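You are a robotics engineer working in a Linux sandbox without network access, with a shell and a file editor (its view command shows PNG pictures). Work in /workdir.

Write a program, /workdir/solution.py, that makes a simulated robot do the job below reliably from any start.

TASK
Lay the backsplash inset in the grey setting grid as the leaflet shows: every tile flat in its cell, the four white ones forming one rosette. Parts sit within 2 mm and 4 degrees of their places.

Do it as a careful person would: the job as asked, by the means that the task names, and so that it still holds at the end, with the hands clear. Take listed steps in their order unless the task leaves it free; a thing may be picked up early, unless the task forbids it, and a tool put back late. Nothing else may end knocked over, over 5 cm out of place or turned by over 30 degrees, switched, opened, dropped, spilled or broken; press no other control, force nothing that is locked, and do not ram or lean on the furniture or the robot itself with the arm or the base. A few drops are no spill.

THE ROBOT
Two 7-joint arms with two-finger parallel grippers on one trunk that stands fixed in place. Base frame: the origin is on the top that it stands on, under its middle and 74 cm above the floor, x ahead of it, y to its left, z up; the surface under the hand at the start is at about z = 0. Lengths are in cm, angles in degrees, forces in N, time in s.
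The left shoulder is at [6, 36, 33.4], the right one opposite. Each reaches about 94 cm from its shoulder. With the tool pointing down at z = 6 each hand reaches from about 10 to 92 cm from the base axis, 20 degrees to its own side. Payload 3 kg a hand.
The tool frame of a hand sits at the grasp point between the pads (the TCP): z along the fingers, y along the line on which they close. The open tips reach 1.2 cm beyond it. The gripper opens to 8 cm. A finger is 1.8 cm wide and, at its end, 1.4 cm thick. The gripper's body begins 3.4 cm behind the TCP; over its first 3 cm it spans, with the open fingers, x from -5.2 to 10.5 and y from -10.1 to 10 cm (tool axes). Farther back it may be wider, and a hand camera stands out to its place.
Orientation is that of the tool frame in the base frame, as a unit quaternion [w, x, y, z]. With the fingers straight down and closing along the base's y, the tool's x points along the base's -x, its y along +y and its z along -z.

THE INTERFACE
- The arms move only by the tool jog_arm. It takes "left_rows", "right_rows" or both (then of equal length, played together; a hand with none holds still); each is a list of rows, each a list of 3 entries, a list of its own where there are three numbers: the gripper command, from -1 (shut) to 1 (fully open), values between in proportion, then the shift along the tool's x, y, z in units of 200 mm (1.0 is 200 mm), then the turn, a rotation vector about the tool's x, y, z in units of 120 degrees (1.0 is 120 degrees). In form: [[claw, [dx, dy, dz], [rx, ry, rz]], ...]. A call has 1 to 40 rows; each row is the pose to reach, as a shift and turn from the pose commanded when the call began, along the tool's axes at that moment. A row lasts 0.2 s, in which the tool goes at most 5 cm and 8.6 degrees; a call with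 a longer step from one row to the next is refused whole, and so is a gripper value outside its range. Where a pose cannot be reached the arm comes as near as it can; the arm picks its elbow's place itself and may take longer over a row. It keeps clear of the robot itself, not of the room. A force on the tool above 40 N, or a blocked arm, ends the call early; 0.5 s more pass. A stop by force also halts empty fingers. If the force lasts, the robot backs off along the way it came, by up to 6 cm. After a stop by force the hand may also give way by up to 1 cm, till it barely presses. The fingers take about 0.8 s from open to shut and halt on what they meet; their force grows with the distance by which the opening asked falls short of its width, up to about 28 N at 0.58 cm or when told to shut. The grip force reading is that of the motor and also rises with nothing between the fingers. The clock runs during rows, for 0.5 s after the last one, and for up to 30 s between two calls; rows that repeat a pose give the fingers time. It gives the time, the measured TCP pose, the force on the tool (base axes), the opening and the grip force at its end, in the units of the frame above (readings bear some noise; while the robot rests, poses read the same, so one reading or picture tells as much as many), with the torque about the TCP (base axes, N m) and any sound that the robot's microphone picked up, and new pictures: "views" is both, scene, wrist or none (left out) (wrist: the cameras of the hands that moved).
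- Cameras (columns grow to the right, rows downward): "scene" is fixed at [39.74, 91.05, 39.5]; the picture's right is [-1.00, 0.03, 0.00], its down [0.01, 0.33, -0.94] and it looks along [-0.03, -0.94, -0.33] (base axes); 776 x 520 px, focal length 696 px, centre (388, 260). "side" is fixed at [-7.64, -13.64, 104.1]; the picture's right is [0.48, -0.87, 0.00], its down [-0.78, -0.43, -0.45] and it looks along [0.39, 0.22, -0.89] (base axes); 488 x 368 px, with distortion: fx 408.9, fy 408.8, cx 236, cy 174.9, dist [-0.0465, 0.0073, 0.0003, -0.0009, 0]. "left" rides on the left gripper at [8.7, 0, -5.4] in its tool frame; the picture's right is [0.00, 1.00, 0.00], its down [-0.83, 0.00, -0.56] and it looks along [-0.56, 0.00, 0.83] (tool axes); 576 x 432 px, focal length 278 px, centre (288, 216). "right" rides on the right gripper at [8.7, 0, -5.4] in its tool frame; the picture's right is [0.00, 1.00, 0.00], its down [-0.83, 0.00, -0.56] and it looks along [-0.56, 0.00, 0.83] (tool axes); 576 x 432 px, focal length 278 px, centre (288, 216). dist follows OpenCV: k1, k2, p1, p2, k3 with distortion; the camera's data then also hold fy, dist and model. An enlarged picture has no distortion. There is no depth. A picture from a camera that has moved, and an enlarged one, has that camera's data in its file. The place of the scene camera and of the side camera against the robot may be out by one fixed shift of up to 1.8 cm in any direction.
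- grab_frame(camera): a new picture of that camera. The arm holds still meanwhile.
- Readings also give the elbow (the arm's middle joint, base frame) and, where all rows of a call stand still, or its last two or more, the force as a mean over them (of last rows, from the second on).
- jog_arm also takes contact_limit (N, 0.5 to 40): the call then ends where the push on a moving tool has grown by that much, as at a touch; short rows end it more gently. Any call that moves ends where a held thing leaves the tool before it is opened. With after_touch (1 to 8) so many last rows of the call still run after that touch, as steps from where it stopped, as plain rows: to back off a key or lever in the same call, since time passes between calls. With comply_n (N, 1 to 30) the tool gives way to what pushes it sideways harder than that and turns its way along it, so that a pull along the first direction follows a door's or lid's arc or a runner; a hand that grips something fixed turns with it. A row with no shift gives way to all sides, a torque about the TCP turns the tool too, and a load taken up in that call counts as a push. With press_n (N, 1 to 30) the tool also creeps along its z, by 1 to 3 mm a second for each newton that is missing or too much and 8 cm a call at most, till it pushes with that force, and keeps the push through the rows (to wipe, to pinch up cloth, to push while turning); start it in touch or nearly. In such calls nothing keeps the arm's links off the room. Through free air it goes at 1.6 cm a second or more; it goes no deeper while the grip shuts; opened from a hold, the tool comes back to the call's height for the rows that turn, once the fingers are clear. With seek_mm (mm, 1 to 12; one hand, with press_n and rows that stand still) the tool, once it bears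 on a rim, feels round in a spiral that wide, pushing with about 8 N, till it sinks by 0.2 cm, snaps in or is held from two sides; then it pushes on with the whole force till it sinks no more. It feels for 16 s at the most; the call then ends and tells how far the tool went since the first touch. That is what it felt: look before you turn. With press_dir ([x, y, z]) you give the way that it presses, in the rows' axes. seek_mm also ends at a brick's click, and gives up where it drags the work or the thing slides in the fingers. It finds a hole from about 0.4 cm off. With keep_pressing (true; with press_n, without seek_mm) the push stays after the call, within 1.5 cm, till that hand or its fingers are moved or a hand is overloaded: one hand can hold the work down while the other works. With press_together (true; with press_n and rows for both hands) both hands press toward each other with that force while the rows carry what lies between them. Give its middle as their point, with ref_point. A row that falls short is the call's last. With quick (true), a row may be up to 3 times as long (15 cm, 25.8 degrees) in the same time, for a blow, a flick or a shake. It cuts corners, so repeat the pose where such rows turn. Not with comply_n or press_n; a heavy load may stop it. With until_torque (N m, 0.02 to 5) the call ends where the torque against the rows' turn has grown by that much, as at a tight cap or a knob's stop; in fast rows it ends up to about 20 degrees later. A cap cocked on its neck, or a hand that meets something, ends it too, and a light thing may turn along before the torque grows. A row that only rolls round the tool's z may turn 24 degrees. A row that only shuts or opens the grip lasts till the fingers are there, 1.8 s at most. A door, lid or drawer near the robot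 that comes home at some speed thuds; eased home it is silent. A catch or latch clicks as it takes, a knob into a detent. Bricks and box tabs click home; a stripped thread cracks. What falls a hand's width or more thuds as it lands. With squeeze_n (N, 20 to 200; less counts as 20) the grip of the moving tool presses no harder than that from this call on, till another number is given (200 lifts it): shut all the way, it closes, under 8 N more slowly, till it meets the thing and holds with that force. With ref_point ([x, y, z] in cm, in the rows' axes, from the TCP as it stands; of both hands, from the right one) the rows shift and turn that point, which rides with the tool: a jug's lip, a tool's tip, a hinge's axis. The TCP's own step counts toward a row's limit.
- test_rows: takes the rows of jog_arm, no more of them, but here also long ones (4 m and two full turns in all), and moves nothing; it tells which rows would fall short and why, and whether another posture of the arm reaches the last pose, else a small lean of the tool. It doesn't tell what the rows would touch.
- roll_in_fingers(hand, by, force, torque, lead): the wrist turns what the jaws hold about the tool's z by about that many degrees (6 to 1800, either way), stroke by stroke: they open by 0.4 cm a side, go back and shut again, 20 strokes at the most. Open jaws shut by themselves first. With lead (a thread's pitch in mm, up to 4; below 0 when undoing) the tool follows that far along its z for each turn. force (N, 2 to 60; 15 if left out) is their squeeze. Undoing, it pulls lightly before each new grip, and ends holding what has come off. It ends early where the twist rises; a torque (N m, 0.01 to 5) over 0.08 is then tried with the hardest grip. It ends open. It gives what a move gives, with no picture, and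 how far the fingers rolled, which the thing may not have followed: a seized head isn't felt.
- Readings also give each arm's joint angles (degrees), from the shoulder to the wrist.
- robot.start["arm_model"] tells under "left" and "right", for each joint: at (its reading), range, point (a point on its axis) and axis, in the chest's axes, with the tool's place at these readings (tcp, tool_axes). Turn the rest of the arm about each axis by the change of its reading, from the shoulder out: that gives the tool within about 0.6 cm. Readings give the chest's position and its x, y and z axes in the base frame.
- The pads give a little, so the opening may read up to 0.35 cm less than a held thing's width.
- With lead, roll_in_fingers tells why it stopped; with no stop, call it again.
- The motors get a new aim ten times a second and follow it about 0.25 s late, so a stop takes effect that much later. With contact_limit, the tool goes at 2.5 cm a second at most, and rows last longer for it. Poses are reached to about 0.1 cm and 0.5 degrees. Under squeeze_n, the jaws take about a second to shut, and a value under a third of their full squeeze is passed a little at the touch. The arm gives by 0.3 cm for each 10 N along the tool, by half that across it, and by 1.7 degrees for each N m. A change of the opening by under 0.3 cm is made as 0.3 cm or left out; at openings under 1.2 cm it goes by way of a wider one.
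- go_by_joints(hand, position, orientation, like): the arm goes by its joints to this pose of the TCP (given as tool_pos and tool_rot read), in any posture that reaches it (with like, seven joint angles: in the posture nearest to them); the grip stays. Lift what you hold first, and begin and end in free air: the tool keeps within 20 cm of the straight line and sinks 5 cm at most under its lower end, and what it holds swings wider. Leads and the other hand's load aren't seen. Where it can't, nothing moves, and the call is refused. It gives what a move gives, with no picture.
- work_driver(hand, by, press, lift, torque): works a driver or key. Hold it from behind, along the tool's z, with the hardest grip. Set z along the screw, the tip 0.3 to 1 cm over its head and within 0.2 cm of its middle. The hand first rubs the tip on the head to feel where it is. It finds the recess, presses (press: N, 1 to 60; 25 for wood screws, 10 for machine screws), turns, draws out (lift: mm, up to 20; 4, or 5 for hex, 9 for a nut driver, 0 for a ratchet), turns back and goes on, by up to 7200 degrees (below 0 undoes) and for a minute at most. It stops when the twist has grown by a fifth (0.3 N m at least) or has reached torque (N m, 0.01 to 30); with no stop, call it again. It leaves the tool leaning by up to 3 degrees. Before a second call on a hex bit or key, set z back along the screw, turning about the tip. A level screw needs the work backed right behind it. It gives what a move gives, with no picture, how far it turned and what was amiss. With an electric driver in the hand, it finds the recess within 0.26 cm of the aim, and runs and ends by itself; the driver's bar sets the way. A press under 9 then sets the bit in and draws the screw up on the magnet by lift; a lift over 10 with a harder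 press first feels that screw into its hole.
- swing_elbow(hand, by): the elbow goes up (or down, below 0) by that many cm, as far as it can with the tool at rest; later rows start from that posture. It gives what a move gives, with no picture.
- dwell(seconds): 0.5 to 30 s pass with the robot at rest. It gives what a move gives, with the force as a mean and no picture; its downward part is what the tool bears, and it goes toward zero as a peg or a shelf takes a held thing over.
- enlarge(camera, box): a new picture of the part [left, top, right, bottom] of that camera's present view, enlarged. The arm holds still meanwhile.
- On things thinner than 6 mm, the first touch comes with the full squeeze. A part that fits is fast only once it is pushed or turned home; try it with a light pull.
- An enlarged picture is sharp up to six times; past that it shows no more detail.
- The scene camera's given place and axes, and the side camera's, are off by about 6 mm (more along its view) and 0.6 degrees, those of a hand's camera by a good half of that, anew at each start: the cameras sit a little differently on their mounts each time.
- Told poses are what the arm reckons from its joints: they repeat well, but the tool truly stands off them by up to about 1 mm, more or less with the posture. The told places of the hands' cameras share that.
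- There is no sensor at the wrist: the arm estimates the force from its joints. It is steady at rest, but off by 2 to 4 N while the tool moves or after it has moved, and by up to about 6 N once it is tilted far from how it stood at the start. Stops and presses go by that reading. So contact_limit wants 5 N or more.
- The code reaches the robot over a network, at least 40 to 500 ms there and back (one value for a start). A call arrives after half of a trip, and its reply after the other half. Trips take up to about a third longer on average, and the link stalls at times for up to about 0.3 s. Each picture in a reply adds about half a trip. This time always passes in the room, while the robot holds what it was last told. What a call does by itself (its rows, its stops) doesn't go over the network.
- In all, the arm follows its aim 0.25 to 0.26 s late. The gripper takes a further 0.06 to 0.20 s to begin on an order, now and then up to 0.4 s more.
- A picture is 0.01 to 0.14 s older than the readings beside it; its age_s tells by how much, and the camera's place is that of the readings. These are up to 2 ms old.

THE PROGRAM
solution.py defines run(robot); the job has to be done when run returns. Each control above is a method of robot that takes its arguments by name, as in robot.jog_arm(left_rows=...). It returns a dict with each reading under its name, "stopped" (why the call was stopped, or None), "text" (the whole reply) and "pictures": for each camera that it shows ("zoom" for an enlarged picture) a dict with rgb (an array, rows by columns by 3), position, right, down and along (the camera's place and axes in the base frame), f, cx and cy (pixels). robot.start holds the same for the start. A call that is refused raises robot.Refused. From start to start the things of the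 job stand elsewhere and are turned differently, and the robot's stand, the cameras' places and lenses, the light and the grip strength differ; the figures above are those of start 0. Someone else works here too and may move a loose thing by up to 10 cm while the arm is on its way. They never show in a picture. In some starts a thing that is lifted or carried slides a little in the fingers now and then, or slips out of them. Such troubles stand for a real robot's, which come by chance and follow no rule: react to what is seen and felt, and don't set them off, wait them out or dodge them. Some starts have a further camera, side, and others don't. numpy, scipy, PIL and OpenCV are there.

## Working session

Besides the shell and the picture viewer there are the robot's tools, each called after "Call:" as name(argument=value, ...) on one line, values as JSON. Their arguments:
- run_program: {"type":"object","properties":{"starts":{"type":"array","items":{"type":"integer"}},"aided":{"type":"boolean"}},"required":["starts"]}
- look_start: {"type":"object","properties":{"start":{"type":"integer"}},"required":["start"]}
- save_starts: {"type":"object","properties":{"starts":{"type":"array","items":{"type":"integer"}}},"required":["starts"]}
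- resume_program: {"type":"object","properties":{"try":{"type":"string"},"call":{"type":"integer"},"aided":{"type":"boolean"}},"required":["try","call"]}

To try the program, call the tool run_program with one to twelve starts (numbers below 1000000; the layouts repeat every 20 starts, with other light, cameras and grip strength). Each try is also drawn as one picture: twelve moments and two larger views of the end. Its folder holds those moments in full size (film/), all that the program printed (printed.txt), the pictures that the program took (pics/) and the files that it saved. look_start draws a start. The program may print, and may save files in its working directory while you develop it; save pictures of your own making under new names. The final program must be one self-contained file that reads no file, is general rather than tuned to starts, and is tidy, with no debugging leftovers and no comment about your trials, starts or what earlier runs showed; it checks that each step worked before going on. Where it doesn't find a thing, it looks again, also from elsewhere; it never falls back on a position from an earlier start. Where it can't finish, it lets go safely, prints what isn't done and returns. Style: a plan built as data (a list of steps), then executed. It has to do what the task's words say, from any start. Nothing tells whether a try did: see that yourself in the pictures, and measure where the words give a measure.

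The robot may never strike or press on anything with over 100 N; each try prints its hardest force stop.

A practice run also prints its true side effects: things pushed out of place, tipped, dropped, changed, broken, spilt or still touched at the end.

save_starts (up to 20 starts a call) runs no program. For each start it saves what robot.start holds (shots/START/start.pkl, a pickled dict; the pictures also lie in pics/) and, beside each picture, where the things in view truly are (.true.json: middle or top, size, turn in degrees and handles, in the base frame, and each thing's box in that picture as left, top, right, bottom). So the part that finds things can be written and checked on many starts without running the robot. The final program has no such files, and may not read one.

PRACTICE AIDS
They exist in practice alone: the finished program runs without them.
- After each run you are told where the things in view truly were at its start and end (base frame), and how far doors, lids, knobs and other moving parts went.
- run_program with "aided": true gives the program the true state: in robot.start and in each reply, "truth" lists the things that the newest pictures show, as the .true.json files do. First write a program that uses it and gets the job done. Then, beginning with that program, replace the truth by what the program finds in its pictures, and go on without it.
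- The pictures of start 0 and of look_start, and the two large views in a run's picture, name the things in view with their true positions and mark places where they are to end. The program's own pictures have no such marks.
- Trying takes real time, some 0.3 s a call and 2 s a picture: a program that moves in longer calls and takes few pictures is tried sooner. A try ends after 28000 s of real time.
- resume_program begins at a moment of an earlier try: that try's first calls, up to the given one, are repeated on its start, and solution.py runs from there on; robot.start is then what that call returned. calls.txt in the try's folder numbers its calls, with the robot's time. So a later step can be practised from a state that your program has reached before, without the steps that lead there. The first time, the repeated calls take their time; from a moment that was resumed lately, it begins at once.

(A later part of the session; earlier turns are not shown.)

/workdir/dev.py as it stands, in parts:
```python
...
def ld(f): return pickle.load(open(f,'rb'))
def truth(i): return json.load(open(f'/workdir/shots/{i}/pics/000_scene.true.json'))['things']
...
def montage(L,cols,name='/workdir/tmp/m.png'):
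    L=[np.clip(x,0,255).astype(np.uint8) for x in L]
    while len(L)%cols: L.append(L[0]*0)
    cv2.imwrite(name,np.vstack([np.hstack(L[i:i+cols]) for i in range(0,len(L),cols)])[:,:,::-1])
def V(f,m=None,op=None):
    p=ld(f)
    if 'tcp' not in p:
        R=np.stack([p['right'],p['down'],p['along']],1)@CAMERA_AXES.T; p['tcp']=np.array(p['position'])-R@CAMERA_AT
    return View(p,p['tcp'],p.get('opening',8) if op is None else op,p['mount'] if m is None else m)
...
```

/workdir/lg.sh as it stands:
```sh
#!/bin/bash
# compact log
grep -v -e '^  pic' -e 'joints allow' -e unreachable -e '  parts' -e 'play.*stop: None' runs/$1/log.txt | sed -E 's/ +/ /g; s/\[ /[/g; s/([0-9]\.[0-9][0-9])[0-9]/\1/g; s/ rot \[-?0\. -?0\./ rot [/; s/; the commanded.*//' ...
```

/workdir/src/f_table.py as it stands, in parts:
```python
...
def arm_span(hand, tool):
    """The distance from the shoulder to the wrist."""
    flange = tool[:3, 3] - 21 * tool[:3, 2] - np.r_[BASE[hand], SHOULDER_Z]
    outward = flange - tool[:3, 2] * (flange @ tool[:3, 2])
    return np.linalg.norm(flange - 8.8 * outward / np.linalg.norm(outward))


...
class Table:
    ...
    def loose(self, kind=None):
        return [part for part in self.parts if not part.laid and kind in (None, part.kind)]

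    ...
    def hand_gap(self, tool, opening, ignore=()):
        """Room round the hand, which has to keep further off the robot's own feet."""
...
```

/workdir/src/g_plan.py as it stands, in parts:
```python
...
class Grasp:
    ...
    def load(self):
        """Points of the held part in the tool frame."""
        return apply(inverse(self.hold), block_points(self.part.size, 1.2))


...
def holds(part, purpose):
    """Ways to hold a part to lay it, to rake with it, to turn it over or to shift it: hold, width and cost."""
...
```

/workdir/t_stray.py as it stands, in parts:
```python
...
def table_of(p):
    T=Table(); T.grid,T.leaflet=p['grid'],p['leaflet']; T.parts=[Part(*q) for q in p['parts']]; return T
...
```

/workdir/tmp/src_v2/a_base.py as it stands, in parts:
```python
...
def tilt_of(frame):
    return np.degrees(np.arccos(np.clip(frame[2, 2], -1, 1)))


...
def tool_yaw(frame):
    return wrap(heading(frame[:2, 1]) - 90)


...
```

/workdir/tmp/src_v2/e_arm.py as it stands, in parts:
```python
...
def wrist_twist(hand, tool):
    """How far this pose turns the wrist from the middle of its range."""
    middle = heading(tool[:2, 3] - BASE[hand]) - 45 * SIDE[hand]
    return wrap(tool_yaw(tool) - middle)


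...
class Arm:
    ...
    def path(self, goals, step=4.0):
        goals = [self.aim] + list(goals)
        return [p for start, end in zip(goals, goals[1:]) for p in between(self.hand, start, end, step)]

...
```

```bash
cd /workdir && for s in 24 29; do echo == $s; grep -n -m1 TROUBLE runs/022_start$s/log.txt; n=$(grep -n -m1 'TROUBLE.*fell short' runs/022_start$s/log.txt | cut -d: -f1); sed -n "$((n-14)),$((n+14))p" runs/022_start$s/log.txt | cut -c1-330; done; tail -25 runs/022_start24/calls.txt | cut -c1-200
```

```text
== 24
382:  TROUBLE in pick: the left arm fell short of its aim
  unreachable left [([17.0, -20.0, 5.0], -10, 45), ([15.0, -21.0, 7.0], -9, 49), ([15.0, -21.0, 7.0], -9, 49), ([15.0, -21.0, 2.0], -9, 50), ([15.0, -21.0, 6.0], -9, 49), ([37.0, -3.0, 6.0], 97, 41), ([37.0, -3.0, 4.0], 97, 42)] 26 left hand would fall short: row 4, 5, 6, 8 (row 4: the arm would meet the other arm; short by 0.4 
  unreachable left [([17.0, -20.0, 5.0], -10, 45), ([27.0, 0.0, 5.0], -30, 33), ([15.0, -21.0, 7.0], -9, 49), ([15.0, -21.0, 7.0], -9, 49), ([15.0, -21.0, 2.0], -9, 50), ([15.0, -21.0, 6.0], -9, 49), ([37.0, -3.0, 6.0], 97, 41), ([37.0, -3.0, 4.0], 97, 42)] 36 left hand would fall short: row 14, 15, 16, 18 (row 14: the arm would
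  unreachable left [([17.0, -20.0, 5.0], -10, 45), ([27.0, 0.0, 5.0], -30, 34), ([15.0, -21.0, 7.0], -9, 49), ([15.0, -21.0, 7.0], -9, 49), ([15.0, -21.0, 2.0], -9, 50), ([15.0, -21.0, 6.0], -9, 49), ([37.0, -3.0, 6.0], 97, 41), ([37.0, -3.0, 4.0], 97, 42)] 36 left hand would fall short: row 14, 15, 16, 18 (row 14: the arm would
660s shift yellow [ 15. -21.   0.]
  unreachable left [([17.0, -20.0, 5.0], -10, 45), ([15.0, -21.0, 7.0], -9, 49), ([15.0, -21.0, 7.0], -9, 49), ([15.0, -21.0, 2.0], -9, 50), ([15.0, -21.0, 5.0], -9, 49), ([17.0, -21.0, 5.0], -11, 50), ([17.0, -21.0, 2.0], -11, 50)] 10 left hand would fall short: row 4, 5, 6, 8 (row 4: the arm would meet the other arm; short by 
  unreachable left [([17.0, -20.0, 5.0], -10, 45), ([27.0, 0.0, 5.0], -30, 33), ([15.0, -21.0, 7.0], -9, 49), ([15.0, -21.0, 7.0], -9, 49), ([15.0, -21.0, 2.0], -9, 50), ([15.0, -21.0, 5.0], -9, 49), ([17.0, -21.0, 5.0], -11, 50), ([17.0, -21.0, 2.0], -11, 50)] 20 left hand would fall short: row 14, 15, 16, 18 (row 14: the arm w
  unreachable left [([17.0, -20.0, 5.0], -10, 45), ([27.0, 0.0, 5.0], -30, 34), ([15.0, -21.0, 7.0], -9, 49), ([15.0, -21.0, 7.0], -9, 49), ([15.0, -21.0, 2.0], -9, 50), ([15.0, -21.0, 5.0], -9, 49), ([17.0, -21.0, 5.0], -11, 50), ([17.0, -21.0, 2.0], -11, 50)] 20 left hand would fall short: row 14, 15, 16, 18 (row 14: the arm w
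  unreachable left [([17.0, -20.0, 5.0], -10, 45), ([15.0, -21.0, 7.0], -9, 49), ([15.0, -21.0, 7.0], -9, 49), ([15.0, -21.0, 2.0], -9, 50), ([15.0, -21.0, 5.0], -9, 49), ([15.0, -18.0, 5.0], -9, 46), ([15.0, -18.0, 2.0], -9, 47)] 10 left hand would fall short: row 4, 5, 6, 8 (row 4: the arm would meet the other arm; short by 0.
  unreachable left [([17.0, -20.0, 5.0], -10, 45), ([27.0, 0.0, 5.0], -30, 33), ([15.0, -21.0, 7.0], -9, 49), ([15.0, -21.0, 7.0], -9, 49), ([15.0, -21.0, 2.0], -9, 50), ([15.0, -21.0, 5.0], -9, 49), ([15.0, -18.0, 5.0], -9, 46), ([15.0, -18.0, 2.0], -9, 47)] 20 left hand would fall short: row 14, 15, 16, 18 (row 14: the arm wou
  unreachable left [([17.0, -20.0, 5.0], -10, 45), ([27.0, 0.0, 5.0], -30, 34), ([15.0, -21.0, 7.0], -9, 49), ([15.0, -21.0, 7.0], -9, 49), ([15.0, -21.0, 2.0], -9, 50), ([15.0, -21.0, 5.0], -9, 49), ([15.0, -18.0, 5.0], -9, 46), ([15.0, -18.0, 2.0], -9, 47)] 20 left hand would fall short: row 14, 15, 16, 18 (row 14: the arm wou
  unreachable left [([17.0, -20.0, 5.0], -10, 45), ([15.0, -21.0, 7.0], -9, 49), ([15.0, -21.0, 7.0], -9, 49), ([15.0, -21.0, 2.0], -9, 50), ([15.0, -21.0, 5.0], -9, 49), ([17.0, -21.0, 5.0], 34, 50), ([17.0, -21.0, 2.0], 34, 50)] 15 left hand would fall short: row 4, 5, 6, 8, 9, 10, 11, 12, 13, 14 (row 4: the arm would meet the
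  unreachable left [([17.0, -20.0, 5.0], -10, 45), ([27.0, 0.0, 5.0], -30, 33), ([15.0, -21.0, 7.0], -9, 49), ([15.0, -21.0, 7.0], -9, 49), ([15.0, -21.0, 2.0], -9, 50), ([15.0, -21.0, 5.0], -9, 49), ([17.0, -21.0, 5.0], 34, 50), ([17.0, -21.0, 2.0], 34, 50)] 25 left hand would fall short: row 14, 15, 16, 18, 19, 20, 21, 22, 23,
  unreachable left [([17.0, -20.0, 5.0], -10, 45), ([27.0, 0.0, 5.0], -30, 34), ([15.0, -21.0, 7.0], -9, 49), ([15.0, -21.0, 7.0], -9, 49), ([15.0, -21.0, 2.0], -9, 50), ([15.0, -21.0, 5.0], -9, 49), ([17.0, -21.0, 5.0], 34, 50), ([17.0, -21.0, 2.0], 34, 50)] 25 left hand would fall short: row 14, 15, 16, 18, 19, 20, 21, 22, 23,
660s pick left yellow [ 15. -21.   0.] yaw -135 hold [ 0.95 -0.    1.62] tilt 0 w 2.4 op 3.7
  TROUBLE in pick: the left arm fell short of its aim
  TROUBLE in shift: the left arm fell short of its aim
  TROUBLE in lay: the left arm fell short of its aim
672s recover
    text left hand out of reach, approached as far as the arm can: row 1 (row 1: the arm would meet the other arm; short by 1.9 cm and 0.0 degrees)
    text left hand out of reach, approached as far as the arm can: row 1 (row 1: the arm would meet the other arm; short by 2.0 cm and 0.0 degrees)
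  TROUBLE in recover: the left arm fell short of its aim
675s recover
    text left hand out of reach, approached as far as the arm can: row 1 (row 1: the arm would meet the other arm; short by 2.0 cm and 0.0 degrees)
    text left hand out of reach, approached as far as the arm can: row 1 (row 1: the arm would meet the other arm; short by 2.0 cm and 0.0 degrees)
  TROUBLE in recover: the left arm fell short of its aim
678s recover
    text left hand out of reach, approached as far as the arm can: row 1 (row 1: the arm would meet the other arm; short by 2.0 cm and 0.0 degrees)
    text left hand out of reach, approached as far as the arm can: row 1 (row 1: the arm would meet the other arm; short by 2.0 cm and 0.0 degrees)
  TROUBLE in recover: the left arm fell short of its aim
== 29
107:  TROUBLE in pick: the right arm stopped: stopped in row 2 (right hand): the held thing left the tool; the commanded pose is now the measured one
    text head pan, tilt: [10.5, 63.0]
454s put [ 17.  -21.    0.1] yaw 0.0 tilt 0.0
  play t=455.7 put goal [ 17.    -20.623   2.865] at [ 16.99 -20.64   2.85] F [-0.5, -1.1, 1.5] op 4.69 q [-64, -42, 149, 121, 81, 19, -73] stop: None
    text head pan, tilt: [10.5, 63.0]
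  play t=457.0 settle goal [ 17.01  -20.606   2.329] at [ 17.02 -20.58   2.34] F [0.0, 0.0, 1.5] op 4.69 q [-66, -42, 152, 121, 81, 17, -73] stop: None
    text head pan, tilt: [10.5, 63.0]
  play t=458.3 settle goal [ 16.99  -20.649   1.754] at [ 16.97 -20.68   1.76] F [0.6, -0.8, 1.7] op 4.69 q [-66, -42, 152, 120, 82, 17, -74] stop: None
    text head pan, tilt: [10.5, 63.0]
    text head pan, tilt: [10.5, 63.0]
    text head pan, tilt: [10.5, 63.0]
461s lay blue 3
461s pick left blue [ 17. -21.   0.] yaw -90 hold [0.   0.   1.72] tilt 0 w 4.8 op 6.1
    text head pan, tilt: [10.5, 63.0]
    text head pan, tilt: [10.5, 63.0]
  TROUBLE in pick: the left arm fell short of its aim
  TROUBLE in lay: the left arm fell short of its aim
464s recover
    text head pan, tilt: [10.5, 63.0]
    text left hand out of reach, approached as far as the arm can: row 1 (row 1: the arm would meet the other arm; short by 2.0 cm and 0.0 degrees)
    text head pan, tilt: [10.5, 63.0]
    text left hand out of reach, approached as far as the arm can: row 1 (row 1: the arm would meet the other arm; short by 2.0 cm and 0.0 degrees)
    text head pan, tilt: [10.5, 63.0]
  TROUBLE in recover: the left arm fell short of its aim
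467s recover
    text head pan, tilt: [10.5, 63.0]
    text left hand out of reach, approached as far as the arm can: row 1 (row 1: the arm would meet the other arm; short by 2.0 cm and 0.0 degrees)
    text head pan, tilt: [10.5, 63.0]
    text left hand out of reach, approached as far as the arm can: row 1 (row 1: the arm would meet the other arm; short by 2.0 cm and 0.0 degrees)
    text head pan, tilt: [10.5, 63.0]
625 693.7 s jog_arm
626 694.6 s jog_arm
627 696.0 s jog_arm
628 696.9 s jog_arm
629 698.0 s jog_arm
630 699.3 s jog_arm
631 700.3 s jog_arm
632 701.2 s jog_arm
633 702.6 s jog_arm
634 703.5 s jog_arm
635 704.5 s jog_arm
636 705.8 s jog_arm
637 706.8 s jog_arm
638 707.8 s jog_arm
639 709.1 s jog_arm
640 710.0 s jog_arm
641 711.0 s jog_arm
642 712.3 s jog_arm
643 713.3 s jog_arm
644 714.3 s jog_arm
645 714.6 s test_rows
646 719.7 s jog_arm
647 720.6 s jog_arm
648 723.7 s jog_arm
649 724.6 s jog_arm
```

View /workdir/runs/022_start24/film.png

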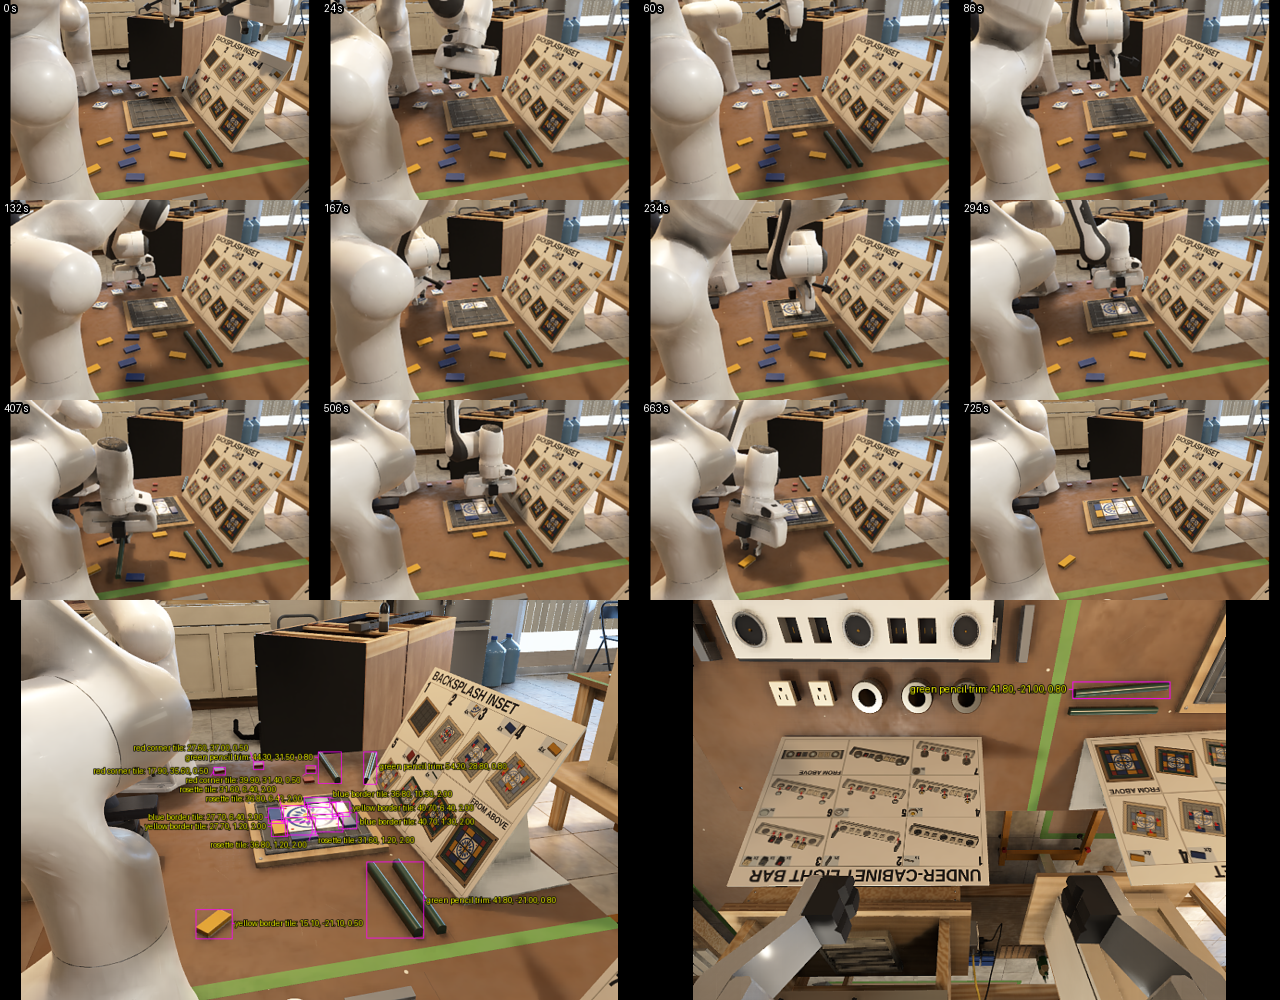

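```bash
cd /workdir && for s in 20 21 22 23 24 25 26 27 28 29 30 36; do echo == $s; grep -h 'out of reach' runs/022_start$s/log.txt | sed -E 's/.*\(row [0-9]+: ([^;]*);.*/\1/' | sort | uniq -c; grep -h 'unreachable' runs/022_start$s/log.txt | sed -E 's/^  unreachable ([a-z]+).*\(row [0-9]+: ([^;]*).*/\1 \2/' | cut -c1-50 | sort | uniq -c | sort -rn | head -4; done; python3 - <<'E'
import pickle
s=pickle.load(open('/workdir/shots/0/start.pkl','rb'))
print(s.keys())
import json
print(json.dumps(s['arm_model'])[:3000])
E
```

```text
== 20
     42 right the arm would meet the other arm
     24 left the arm would meet the other arm
== 21
      2 the arm would meet the robot's body
    162 left the arm would meet the other arm
     18 right the arm would meet the other arm
      6 left the arm would meet the robot's body
== 22
     39 left the arm would meet the other arm
      6 right the arm would meet the other arm
== 23
    404 left the arm would meet the other arm
== 24
     26 the arm would meet the other arm
    119 left the arm would meet the other arm
== 25
    452 left the arm would meet the other arm
     12 right the arm would meet the other arm
      6 left joint 3, 7 at its end (1 is at the shoulder)
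== 26
     17 right the arm would meet the robot's body
      7 right the arm would meet the other arm
== 27
     42 right the arm would meet the other arm
== 28
== 29
     26 the arm would meet the other arm
     21 left the arm would meet the other arm
== 30
      3 left the arm would meet the other arm
== 36
      3 left the arm would meet the robot's body
      3 left the arm would meet the other arm
dict_keys(['stopped', 'text', 't', 'left_tool_pos', 'left_tool_rot', 'left_ft_force', 'left_torque', 'left_opening', 'left_gripper_force', 'left_joint angles', 'left_elbow', 'right_tool_pos', 'right_tool_rot', 'right_ft_force', 'right_torque', 'right_opening', 'right_gripper_force', 'right_joint angles', 'right_elbow', 'chest position', 'chest axes', 'pictures', 'arm_model'])
{"left": {"at": [-2.53, 0.56, 0.94, 129.44, -0.03, 50.0, -1.55], "range": [[-164.0, 164.0], [-99.0, 99.0], [-164.0, 164.0], [6.0, 174.0], [-164.0, 164.0], [-33.0, 179.0], [-209.0, 119.0]], "point": [[6.0, 36.0, 0.0], [6.0, 36.0, 0.0], [6.31, 36.01, 31.6], [14.55, 36.24, 31.52], [49.26, 37.2, 13.16], [49.26, 37.2, 13.16], [58.06, 37.44, 2.46]], "axis": [[0.0, 0.0, -1.0], [-0.0441, 0.999, 0.0], [-0.0097, -0.0004, -1.0], [-0.0277, 0.9996, -0.0002], [-0.7658, -0.0211, 0.6427], [-0.0273, 0.9996, 0.0002], [-0.0002, -0.0002, 1.0]], "slides": [false, false, false, false, false, false, false], "tcp": [58.06, 37.45, -7.54], "tool_axes": [[-1.0, -0.0003, -0.0002], [-0.0003, 1.0, 0.0002], [0.0002, 0.0002, -1.0]]}, "right": {"at": [-1.11, -13.43, 24.06, 135.02, 6.47, 57.47, 18.91], "range": [[-164.0, 164.0], [-99.0, 99.0], [-164.0, 164.0], [6.0, 174.0], [-164.0, 164.0], [-33.0, 179.0], [-209.0, 119.0]], "point": [[6.0, -36.0, 0.0], [6.0, -36.0, 0.0], [-1.34, -35.86, 30.74], [6.05, -32.64, 32.49], [40.55, -19.86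, 18.74], [40.55, -19.86, 18.74], [48.87, -17.01, 8.04]], "axis": [[0.0, 0.0, 1.0], [0.0194, 0.9998, 0.0], [-0.2323, 0.0045, 0.9726], [-0.3788, 0.9206, -0.0947], [0.7976, 0.2728, -0.538], [-0.3235, 0.9462, 0.0002], [-0.0003, 0.0001, -1.0]], "slides": [false, false, false, false, false, false, false], "tcp": [48.87, -17.01, -1.96], "tool_axes": [[-1.0, 0.0007, 0.0003], [0.0007, 1.0, 0.0001], [-0.0003, 0.0001, -1.0]]}}
```

```bash
cd /workdir && sed -i "s/-e 'joints allow'/-e 'joints allow' -e 'head pan'/" lg.sh && for s in 28; do echo == $s; ./lg.sh 022_start$s 190 | sed -n '/lay rosette 3/,$p' | grep -v 'TROUBLE in lay\|TROUBLE in slide' | head -130; done
```

```text
== 28
159s lay rosette 3
159s shift rosette [17.10 30.46 -0.00]
159s slide rosette [17.10 30.46 -0.00]
159s pick right trim [46.80 -19.52 -0.00] yaw 95 hold [-4.8 0. 1.52] tilt 0 w 1.4 op 2.7
 fit aim_at trim at [46.82 -19.57 -0.00] d [-0.05 -0.01 0. ] rot [ -0.24] share 0.90
171s stroke right rake True [27.71 32.71 2.7 ] -> [25.29 18.97 2.7 ] result [14.84 17.66]
 TROUBLE in stroke: the right arm fell short of its aim
177s recover
178s set_aside
 TROUBLE in set_aside: the right arm fell short of its aim
 TROUBLE in recover: the right arm fell short of its aim
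185s recover
186s set_aside
187s put [46.82 -19.57 0.1 ] yaw 95.0 tilt 0.0
194s look_round [47.23 -24.36 5.33]
194s search [47.23 -24.36 5.33]
 astray [] missing {}
199s lay rosette 3
199s shift rosette [17.10 30.46 -0.00]
199s slide rosette [17.10 30.46 -0.00]
199s pick right trim [40.66 -20.90 -0. ] yaw 77 hold [-4.8 0. 1.52] tilt 0 w 1.4 op 2.7
 fit aim_at trim at [40.61 -20.93 -0. ] d [-0.03 0.03 -0. ] rot [ 0.11] share 0.73
212s stroke right rake True [27.71 32.71 2.7 ] -> [25.29 18.97 2.7 ] result [14.84 17.66]
228s set_aside
233s put [40.61 -20.93 0.1 ] yaw 76.7 tilt 0.0
 play t=236.6 settle goal [39.51 -25.55 2.1 ] at [39.55 -25.6 2.31] F [-1.4, 2.1, -1.1] op 1.33 q [3, 18, 6, 159, -38, 4, -30] stop: stopped in row 4 (right hand): the force on the tool chan
239s look_round [14.84 17.66 -0.00]
239s search [14.84 17.66 -0.00]
 astray [] missing {}
248s lay rosette 3
248s shift rosette [17.15 30.47 0.00]
248s slide rosette [17.15 30.47 0.00]
248s pick right trim [46.91 -20.49 -0.00] yaw 95 hold [-5.11 0. 1.61] tilt 15 w 1.4 op 2.7
 fit aim_at trim at [46.87 -20.49 -0.00] d [-0.00 0.04 -0. ] rot [ 0.18] share 0.67
264s stroke right rake True [28.06 32.66 2.82] -> [25.64 18.92 2.82] result [14.89 17.67]
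 TROUBLE in stroke: the right arm fell short of its aim
270s recover
271s set_aside
277s put [46.87 -20.49 0.1 ] yaw 95.1 tilt 0.0
284s look_round [28.41 32.64 5.76]
284s search [28.41 32.64 5.76]
 astray [] missing {}
296s lay rosette 3
296s shift rosette [17.09 30.50 -0. ]
296s slide rosette [17.09 30.50 -0. ]
296s pick right trim [40.61 -20.93 0. ] yaw 77 hold [4.8 0. 1.52] tilt 0 w 1.4 op 2.7
 fit aim_at trim at [40.52 -21.14 0. ] d [-0.23 0.03 0. ] rot [ 0.17] share 0.99
309s stroke right rake True [28.69 32.58 2.70] -> [26.26 18.83 2.70] result [14.83 17.70]
325s set_aside
329s put [40.52 -21.14 0.1 ] yaw 76.9 tilt 0.0
 play t=332.4 settle goal [41.55 -16.53 2.09 ] at [41.7 -16.45 2.48] F [-1.2, 1.7, 1.1] op 1.33 q [8, 22, 14, 151, -31, 9, -26] stop: stopped in row 4 (right hand): the force on the tool cha
335s look_round [14.83 17.70 -0. ]
335s search [14.83 17.70 -0. ]
 astray [] missing {}
344s lay rosette 3
344s shift rosette [17.13 30.48 0.00]
344s slide rosette [17.13 30.48 0.00]
344s pick right trim [40.52 -21.14 0. ] yaw 77 hold [5.11 0. 1.61] tilt 15 w 1.4 op 2.7
 fit aim_at trim at [40.57 -21.19 0. ] d [-0.03 -0.05 0. ] rot [ 0.07] share 1.00
359s stroke right rake True [28.05 32.67 2.82] -> [25.62 18.93 2.82] result [14.87 17.67]
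 play t=366.5 stroke goal [28.05 32.67 2.82] at [28.54 32.63 4.03] F [4.4, -1.5, 0.6] op 1.75 q [56, 56, 18, 79, -5, 49, 79] stop: stopped in row 8 (right hand): the force on the tool change
 TROUBLE in stroke: the right arm fell short of its aim
369s recover
370s set_aside
376s put [40.57 -21.19 0.1 ] yaw 77.0 tilt 0.0
382s look_round [28.42 32.65 8.09]
382s search [28.42 32.65 8.09]
 astray [] missing {}
392s lay rosette 3
392s shift rosette [17.08 30.51 0. ]
392s slide rosette [17.08 30.51 0. ]
392s pick right trim [46.87 -20.49 0. ] yaw -85 hold [-5.11 0. 1.61] tilt 15 w 1.4 op 2.7
 fit aim_at trim at [46.90 -20.49 0. ] d [0. -0.03 0. ] rot [ 0.21] share 0.00
 TROUBLE in pick: the trim part is not where it was seen
404s recover
406s look_round [47.33 -25.57 6.6 ]
406s search [47.33 -25.57 6.6 ]
 astray [] missing {}
412s lay rosette 3
412s shift rosette [17.08 30.51 0. ]
412s slide rosette [17.08 30.51 0. ]
412s pick right trim [46.94 -21.24 -0.00] yaw 96 hold [-4.8 0. 1.52] tilt 0 w 1.4 op 2.7
 fit aim_at trim at [46.93 -21.27 -0.00] d [-0.02 0.00 -0. ] rot [ -0.07] share 0.87
428s stroke right rake True [27.69 32.75 2.70] -> [25.27 19.01 2.70] result [14.82 17.71]
 play t=435.1 stroke goal [27.69 32.75 2.70] at [27.96 32.79 5.37] F [4.3, -3.1, -0.9] op 1.93 q [54, 55, 25, 81, -32, 50, -81] stop: stopped in row 3 (right hand): the force on the tool cha
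 TROUBLE in stroke: the right arm fell short of its aim
438s recover
439s set_aside
445s put [46.93 -21.27 0.1 ] yaw 95.4 tilt 0.0
452s look_round [27.98 32.74 9.39]
452s search [27.98 32.74 9.39]
 astray [] missing {}
461s lay rosette 3
461s shift rosette [17.13 30.52 -0.00]
461s slide rosette [17.13 30.52 -0.00]
461s pick right trim [46.93 -21.27 0. ] yaw -85 hold [-4.8 0. 1.52] tilt 0 w 1.4 op 2.7
 fit aim_at trim at [47.01 -21.57 0. ] d [-0.31 -0.05 0. ] rot [ -0.02] share 0.98
476s stroke right rake True [28.73 32.59 2.69] -> [26.31 18.85 2.69] result [14.88 17.71]
493s set_aside
498s put [47.01 -21.57 0.1 ] yaw 95.4 tilt 0.0
 play t=501.5 settle goal [47.48 -26.32 2.05 ] at [47.51 -26.29 2.25] F [-0.3, 4.0, 0.2] op 1.36 q [27, 23, -10, 148, 19, 10, 84] stop: stopped in row 4 (right hand): the force on the tool c
504s look_round [14.88 17.71 -0.00]
504s search [14.88 17.71 -0.00]
 astray [] missing {}
513s lay rosette 3
513s shift rosette [17.13 30.46 0.00]
513s slide rosette [17.13 30.46 0.00]
513s pick right trim [47.01 -21.57 0. ] yaw -85 hold [-5.11 0. 1.61] tilt 15 w 1.4 op 2.7
 fit aim_at trim at [47.02 -21.37 0. ] d [0.19 -0.02 0. ] rot [ 0.08] share 0.99
531s stroke right rake True [28.05 32.66 2.82] -> [25.63 18.91 2.82] result [14.88 17.66]
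 TROUBLE in stroke: the right arm fell short of its aim
538s recover
539s set_aside
545s put [47.02 -21.37 0.1 ] yaw 95.5 tilt 0.0
552s look_round [28.48 32.61 5.8 ]
552s search [28.48 32.61 5.8 ]
 astray [] missing {}
561s lay rosette 3
561s shift rosette [17.10 30.47 0.00]
561s slide rosette [17.10 30.47 0.00]
561s pick right trim [40.71 -20.73 -0.00] yaw 77 hold [-5.11 0. 1.61] tilt 15 w 1.4 op 2.7
 fit aim_at trim at [40.70 -20.76 -0.00] d [-0.03 0.00 -0. ] rot [ -0.05] share 0.74
576s stroke right rake True [28.02 32.67 2.82] -> [25.59 18.92 2.82] result [14.84 17.67]
 TROUBLE in stroke: the right arm fell short of its aim
582s recover
583s set_aside
589s put [40.70 -20.76 0.1 ] yaw 77.4 tilt 0.0
595s look_round [27.51 32.66 5.64]
595s search [27.51 32.66 5.64]
 astray [] missing {}
```

View /workdir/runs/022_start28/film.png

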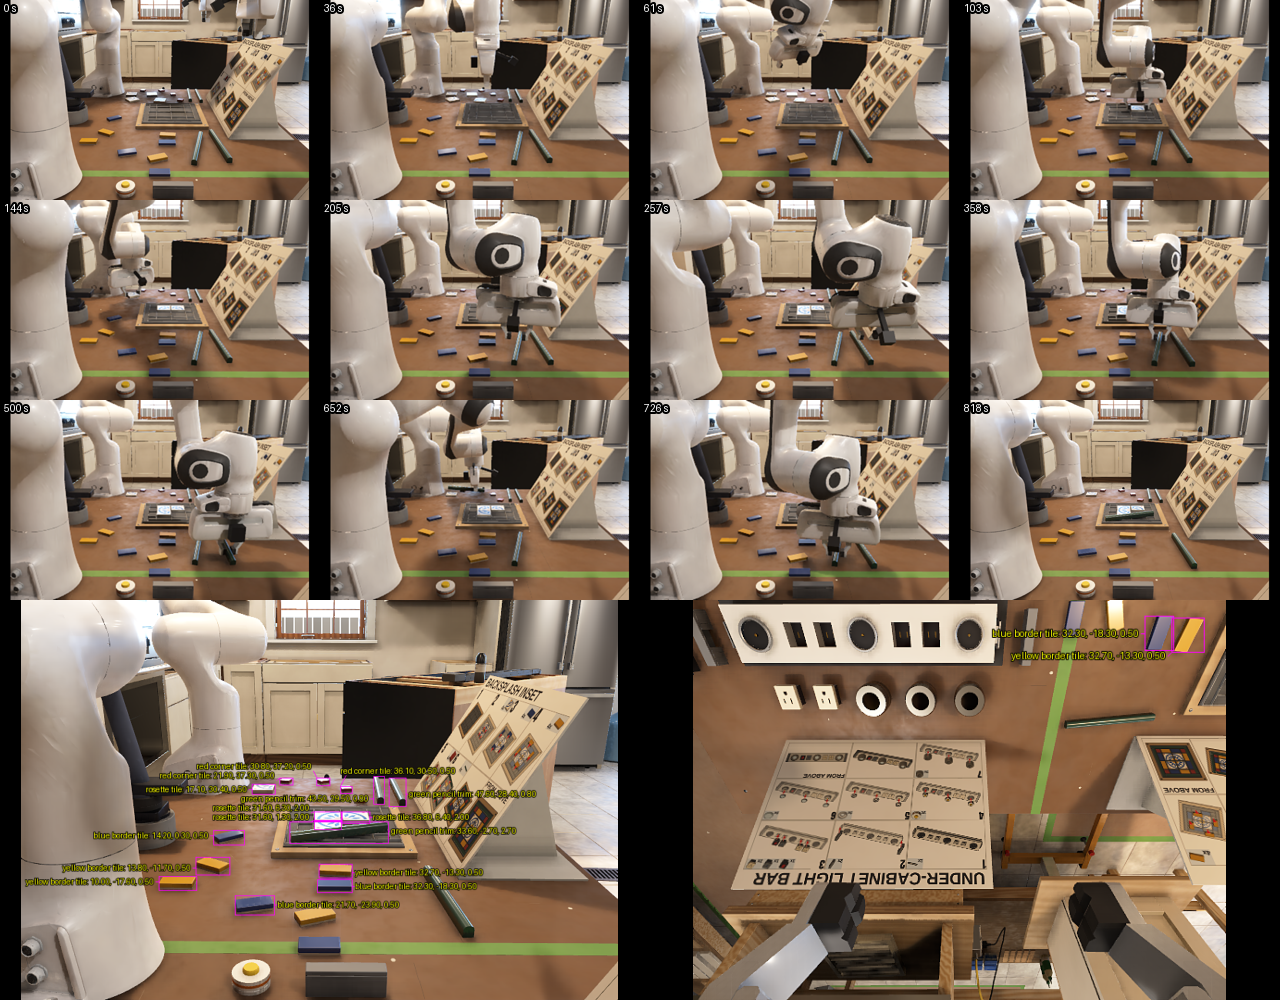

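```bash
cd /workdir && grep -v 'head pan\|^  pic\|unreachable' runs/022_start28/log.txt | sed -n '/^212s stroke/,/^239s/p' | cut -c1-220; ls runs/022_start28/film; grep -n ' 17[0-9]\.\| 21[0-9]\.\| 22[0-9]\.' runs/022_start28/calls.txt | head -50
```

```text
212s stroke right rake True [27.716 32.717  2.7  ] -> [25.292 18.97   2.7  ] result [14.845 17.664]
  play t=219.9 stroke goal [27.716 32.717  2.7  ] at [27.72 32.78  2.7 ] F [2.8, -3.5, 0.5] op 2.06 q [47, 62, 35, 79, -44, 52, -74] stop: None
  play t=226.1 stroke goal [25.292 18.97   2.7  ] at [24.84 19.15  2.73] F [-0.7, 1.7, -1.8] op 1.33 q [35, 44, 36, 115, -51, 37, -63] stop: None
228s set_aside
233s put [ 40.619 -20.932   0.1  ] yaw 76.7 tilt 0.0
  play t=234.7 put goal [ 39.515 -25.603   2.72 ] at [ 39.52 -25.65   2.79] F [-0.5, 1.0, -1.7] op 1.33 q [-1, 17, 9, 160, -36, 5, -33] stop: None
  play t=236.6 settle goal [ 39.51  -25.557   2.1  ] at [ 39.55 -25.6    2.31] F [-1.4, 2.1, -1.1] op 1.33 q [3, 18, 6, 159, -38, 4, -30] stop: stopped in row 4 (right hand): the force on the tool changed by as much as w
239s look_round [14.845 17.664 -0.001]
00_0s.png
01_36s.png
02_61s.png
03_103s.png
04_144s.png
05_205s.png
06_257s.png
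07_358s.png
08_500s.png
09_652s.png
10_726s.png
11_818s.png
112:112 170.1 s jog_arm
113:113 171.1 s jog_arm
114:114 171.2 s test_rows
115:115 176.4 s jog_arm
116:116 177.2 s jog_arm
117:117 178.4 s jog_arm
118:118 178.6 s test_rows
119:119 178.7 s test_rows
143:143 210.5 s jog_arm
144:144 211.5 s jog_arm
145:145 211.6 s test_rows
146:146 216.6 s jog_arm
147:147 217.3 s jog_arm
148:148 219.9 s jog_arm
149:149 226.1 s jog_arm
150:150 227.7 s jog_arm
151:151 228.5 s jog_arm
152:152 228.7 s test_rows
153:153 228.7 s test_rows
```

```bash
cd /workdir && cat > tmp/p1.py <<'E'
import sys; sys.path.insert(0,'/workdir')
from t_stray import *
print([(t['name'][:3],t['centre']) for t in truth(8) if t['name'][:3]=='ros'])
fs=sorted(glob.glob('runs/022_start28/v*_aim_at.pkl'))
p=ld(fs[3]); print(fs[3],p['step']); T=table_of(p)
part=[q for q in T.loose('rosette') if abs(q.frame[1,3]-30.4)<1 and q.frame[0,3]<20][0]
for hold,width,cost in holds(part,'shift'):
    tool=part.frame@hold
    g=T.hand_gap(tool,width+0.6,(part,))
    if g>-0.5: print(hold[:3,3],round(tool_yaw(tool)),round(180-tilt_of(tool)),'gap %.2f'%g,'span',[round(arm_span(h,tool)) for h in SIDE],'twist',[round(wrist_twist(h,tool)) for h in SIDE])
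E
python3 tmp/p1.py; for s in 20 22 23 24 25 26 27 30 36; do echo == $s; ./lg.sh 022_start$s 400 | grep -A3 's stroke' | grep -v set_aside | cut -c1-130 | head -24; done
```

```text
[('ros', [18.3, 22.1, 0.5]), ('ros', [17.1, 30.4, 0.5]), ('ros', [30.2, 21.2, 0.5]), ('ros', [26.4, 30.2, 0.5])]
runs/022_start28/v026_aim_at.pkl ('rosette', 3)
[-2.277  0.     1.665] 179 18 gap -0.19 span [15, 62] twist [-113, 56]
== 20
620s stroke right rake True [27.51 40.98 2.93 ] -> [31.96 28.01 2.93 ] result [21.59 26.45]
641s put [42.81 31.38 0.1 ] yaw 88.2 tilt 0.0
648s look_round [21.59 26.45 -0. ]
== 22
641s stroke right rake True [27.73 38.60 2.70] -> [27.73 21.71 2.70] result [16.67 19.81]
664s put [42.59 28.28 0.1 ] yaw 88.8 tilt 0.0
671s look_round [16.67 19.81 -0. ]
--
696s stroke right rake True [27.72 38.59 2.70] -> [27.72 21.69 2.70] result [16.66 19.79 ]
721s put [40.45 -20.23 0.1 ] yaw 95.7 tilt 0.0
730s look_round [16.66 19.79 -0. ]
--
773s stroke right rake True [27.38 36.57 2.81] -> [29.68 22.09 2.81] result [19.14 22.02 ]
 play t=780.5 stroke goal [27.38 36.57 2.81] at [28. 36.57 5.57] F [4.3, -3.0, -1.6] op 2.67 q [51, 66, 32, 64, -22, 59, 88] stop:
 TROUBLE in stroke: the right arm fell short of its aim
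 TROUBLE in slide: the right arm fell short of its aim
--
815s stroke right rake True [26.98 34.80 2.70] -> [26.75 19.16 2.70] result [16.65 20.82]
 TROUBLE in stroke: the right arm fell short of its aim
 TROUBLE in slide: the right arm fell short of its aim
 TROUBLE in lay: the right arm fell short of its aim
--
861s stroke right rake True [26.94 34.76 2.70] -> [26.70 19.11 2.70] result [16.6 20.76]
880s put [29.08 22.96 0.1 ] yaw 3.7 tilt 0.0
888s look_round [16.6 20.76 0. ]
--
937s stroke right rake True [27.01 34.81 2.70] -> [26.78 19.17 2.70] result [16.68 20.82]
956s put [31.37 23.06 0.1 ] yaw 3.9 tilt 0.0
== 23
372s stroke left rake True [30.32 -14.22 3.61] -> [32.79 -17.16 3.61] result [27.23 -25.88 ]
385s put [40.45 -21.74 0.1 ] yaw 94.5 tilt 0.0
393s look_round [27.23 -25.88 -0.00]
--
603s stroke left rake True [37.06 -27.5 2.70] -> [37.06 -31.1 2.70] result [27. -33.]
618s put [40.52 -21.63 0.1 ] yaw 94.7 tilt 0.0
626s look_round [27. -33. 0.]
--
900s stroke right rake True [22.70 25.61 2.70] -> [27.08 27.20 2.70] result [25.08 38.25]
919s put [46.51 -22.28 0.1 ] yaw 92.4 tilt 0.0
926s look_round [25.08 38.25 -0. ]
== 24
402s stroke left rake True [20.07 -18.54 2.69] -> [23.69 -19.18 2.69] result [25.00 -29.63]
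420s put [44.35 31.45 0.1 ] yaw 91.2 tilt 0.0
428s look_round [25.00 -29.63 -0.00]
--
584s stroke left rake True [22.84 -22.19 2.70] -> [20.20 -14.94 2.70] result [8.31 -17.25 ]
615s put [54.22 28.77 0.1 ] yaw 66.4 tilt 0.0
 play t=619.8 settle goal [56.11 33.21 1.33 ] at [56.19 33.11 2.4 ] F [-1.6, -1.1, -0.2] op 1.33 q [-26, 32, 24, 132, -36, 22, -84
== 25
467s stroke left rake True [6.42 -15.52 2.81] -> [9.73 -12.03 2.81] result [18.12 -21. ]
489s put [39.44 -19.67 0.1 ] yaw 95.9 tilt 0.0
497s look_round [18.12 -21. 0.00]
--
511s stroke left rake False [18.03 -17.89 1.71] -> [18.78 -22.15 1.71] result [19.20 -24.52 ]
561s look_round [19.20 -24.52 -0.00]
561s search [19.20 -24.52 -0.00]
--
682s stroke left rake True [29.41 -27.85 4.00] -> [26.33 -18.38 4.00] result [15.89 -16.12]
702s put [42.89 27.85 0.1 ] yaw 84.6 tilt 0.0
710s look_round [15.89 -16.12 -0.00]
--
1058s stroke left rake True [16.33 -21.32 2.81] -> [21.20 -21.32 2.81] result [24.30 -31.69]
1078s put [42.81 27.82 0.1 ] yaw 85.1 tilt 0.0
1086s look_round [24.30 -31.69 -0.00]
--
1290s stroke right rake True [17.59 24.78 2.81] -> [24.38 25.98 2.81] result [24.45 36.52]
1312s put [39.32 -19.76 0.1 ] yaw 96.0 tilt 0.0
 play t=1315.1 settle goal [39.89 -24.81 2.22] at [39.85 -24.86 2.59] F [0.5, 0.4, 1.6] op 1.32 q [-37, 26, 38, 160, -28, 1, -70] 
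--
1356s stroke right rake True [27.77 39.93 3.62 ] -> [30.18 26.26 3.62 ] result [20.80 22.68]
 TROUBLE in stroke: the right arm fell short of its aim
 TROUBLE in slide: the right arm fell short of its aim
 TROUBLE in lay: the right arm fell short of its aim
== 26
210s stroke right rake True [28.05 33.25 3.62] -> [25.55 19.04 3.62] result [15.30 17.70]
 TROUBLE in stroke: the right arm fell short of its aim
 TROUBLE in slide: the right arm fell short of its aim
 TROUBLE in lay: the right arm fell short of its aim
--
262s stroke right rake True [28.55 33.15 2.82] -> [26.05 18.95 2.82] result [15.30 17.70]
 play t=269.9 stroke goal [28.55 33.15 2.82] at [28.7 33.16 4.76] F [3.6, -1.3, -0.5] op 1.89 q [-80, -67, 134, 74, 60, 66, 52] st
 play t=275.9 travel goal [40.06 -14.82 5.41] at [37.01 -5.68 5.64] F [1.0, 2.6, -0.8] op 0.0 q [-73, -36, 124, 138, 41, 44, -46] 
--
451s stroke right rake True [28.23 32.91 2.81] -> [25.72 18.70 2.81] result [15.33 17.71]
 TROUBLE in stroke: the right arm fell short of its aim
 TROUBLE in slide: the right arm fell short of its aim
 TROUBLE in lay: the right arm fell short of its aim
== 27
617s stroke right rake True [26.96 40.78 2.81] -> [29.72 25.14 2.81] result [20.08 21.83]
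 TROUBLE in stroke: the right arm fell short of its aim
 TROUBLE in slide: the right arm fell short of its aim
 TROUBLE in lay: the right arm fell short of its aim
--
670s stroke right rake True [27.05 40.78 2.81] -> [29.81 25.12 2.81] result [20.17 21.81]
 TROUBLE in stroke: the right arm fell short of its aim
 TROUBLE in slide: the right arm fell short of its aim
 TROUBLE in lay: the right arm fell short of its aim
--
736s stroke right rake True [28.05 40.94 2.81] -> [30.81 25.28 2.81] result [20.19 21.80]
757s put [41.35 -23.06 0.1 ] yaw 92.1 tilt 0.0
 play t=761.7 settle goal [41.14 -18.27 1.55 ] at [41.18 -18.31 1.9 ] F [-1.2, 0.7, -0.1] op 1.36 q [-45, 44, 56, 146, -82, 35, -1
--
787s stroke right rake True [27.97 40.88 2.81] -> [30.73 25.24 2.81] result [20.11 21.76]
809s put [46.30 -23.89 0.1 ] yaw 81.6 tilt 0.0
 play t=813.7 settle goal [46.96 -19.19 1.56 ] at [47.05 -19.17 1.75] F [-0.5, 1.0, 1.6] op 1.36 q [-40, 43, 52, 138, -74, 34, -9]
--
839s stroke right rake True [28.28 37.39 3.89] -> [30.36 23.54 3.89] result [19.75 23.48]
 play t=844.1 travel goal [28.28 37.39 6.89] at [28.26 37.42 6.88] F [-0.3, 1.3, 1.3] op 0.0 q [45, 74, 46, 55, -25, 67, 85] stop:
 TROUBLE in stroke: the right arm stopped: stopped in row 21 (right hand): the held thing left the tool
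 TROUBLE in slide: the right arm stopped: stopped in row 21 (right hand): the held thing left the tool
== 30
612s stroke right rake True [27.50 38.63 2.70] -> [30.00 23.24 2.70] result [19.76 23.11]
631s put [42.39 30.25 0.1 ] yaw 89.0 tilt 0.0
638s look_round [19.76 23.11 -0. ]
== 36
173s stroke right rake True [27.25 34.85 3.62] -> [27.25 22.77 3.62] result [17.4 19.67]
195s put [40.36 -22.32 0.1 ] yaw 100.4 tilt 0.0
 play t=197.6 settle goal [41.18 -27.06 2.27 ] at [41.26 -27.05 2.56] F [0.1, 0.1, -0.7] op 1.33 q [-12, 19, 16, 156, -45, 7, -53]
--
225s stroke right rake True [27.25 34.84 3.62] -> [27.25 22.76 3.62] result [17.39 19.66]
 play t=230.9 stroke goal [27.25 34.84 3.62] at [26.19 35.35 5.45] F [2.9, 6.9, -2.3] op 1.86 q [47, 65, 42, 74, -55, 59, -77] sto
 TROUBLE in stroke: the right arm fell short of its aim
 TROUBLE in slide: the right arm fell short of its aim
--
267s stroke right rake True [27.42 36.32 3.62] -> [29.11 26.74 3.62] result [18.95 21.80]
 play t=275.3 stroke goal [27.42 36.32 3.62] at [27.68 36.21 5.57] F [3.3, -5.1, 0.0] op 1.65 q [46, 67, 45, 71, -58, 60, -91] sto
 TROUBLE in stroke: the right arm fell short of its aim
 TROUBLE in slide: the right arm fell short of its aim
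--
317s stroke right rake True [27.54 34.85 3.76] -> [27.54 22.77 3.76] result [17.39 19.67]
 play t=324.6 stroke goal [27.54 34.85 3.76] at [27.95 34.74 4.49] F [4.7, -7.2, 0.0] op 1.84 q [54, 61, 25, 71, -19, 54, 78] stop
 TROUBLE in stroke: the right arm fell short of its aim
 TROUBLE in slide: the right arm fell short of its aim
--
364s stroke right rake True [29.06 33.12 2.70] -> [26.57 18.99 2.70] result [15.14 17.86]
384s put [47.27 -25.78 0.1 ] yaw 83.0 tilt 0.0
391s look_round [15.14 17.86 0.00]
--
810s stroke right rake True [14.90 14.04 3.61] -> [29.56 19.64 3.61] result [23.46 29.87]
```

```bash
cd /workdir && ls runs/022_start26/*.pkl | tail -8; cat > tmp/vs.py <<'E'
import sys; sys.path.insert(0,'/workdir')
from dev import *
L=[]
fs=sorted(glob.glob('runs/022_start26/v*.pkl'))[-5:]
for f in fs:
    v=V(f); L.append(v.rgb)
fs=sorted(glob.glob('runs/022_start27/v*.pkl'))[-4:]
for f in fs:
    v=V(f); L.append(v.rgb)
montage(L,3)
E
python3 tmp/vs.py
```

```text
runs/022_start26/v067_search.pkl
runs/022_start26/v068_aim_at.pkl
runs/022_start26/v069_search.pkl
runs/022_start26/v070_search.pkl
runs/022_start26/v071_aim_at.pkl
runs/022_start26/v072_search.pkl
runs/022_start26/v073_search.pkl
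runs/022_start26/v074_aim_at.pkl
```

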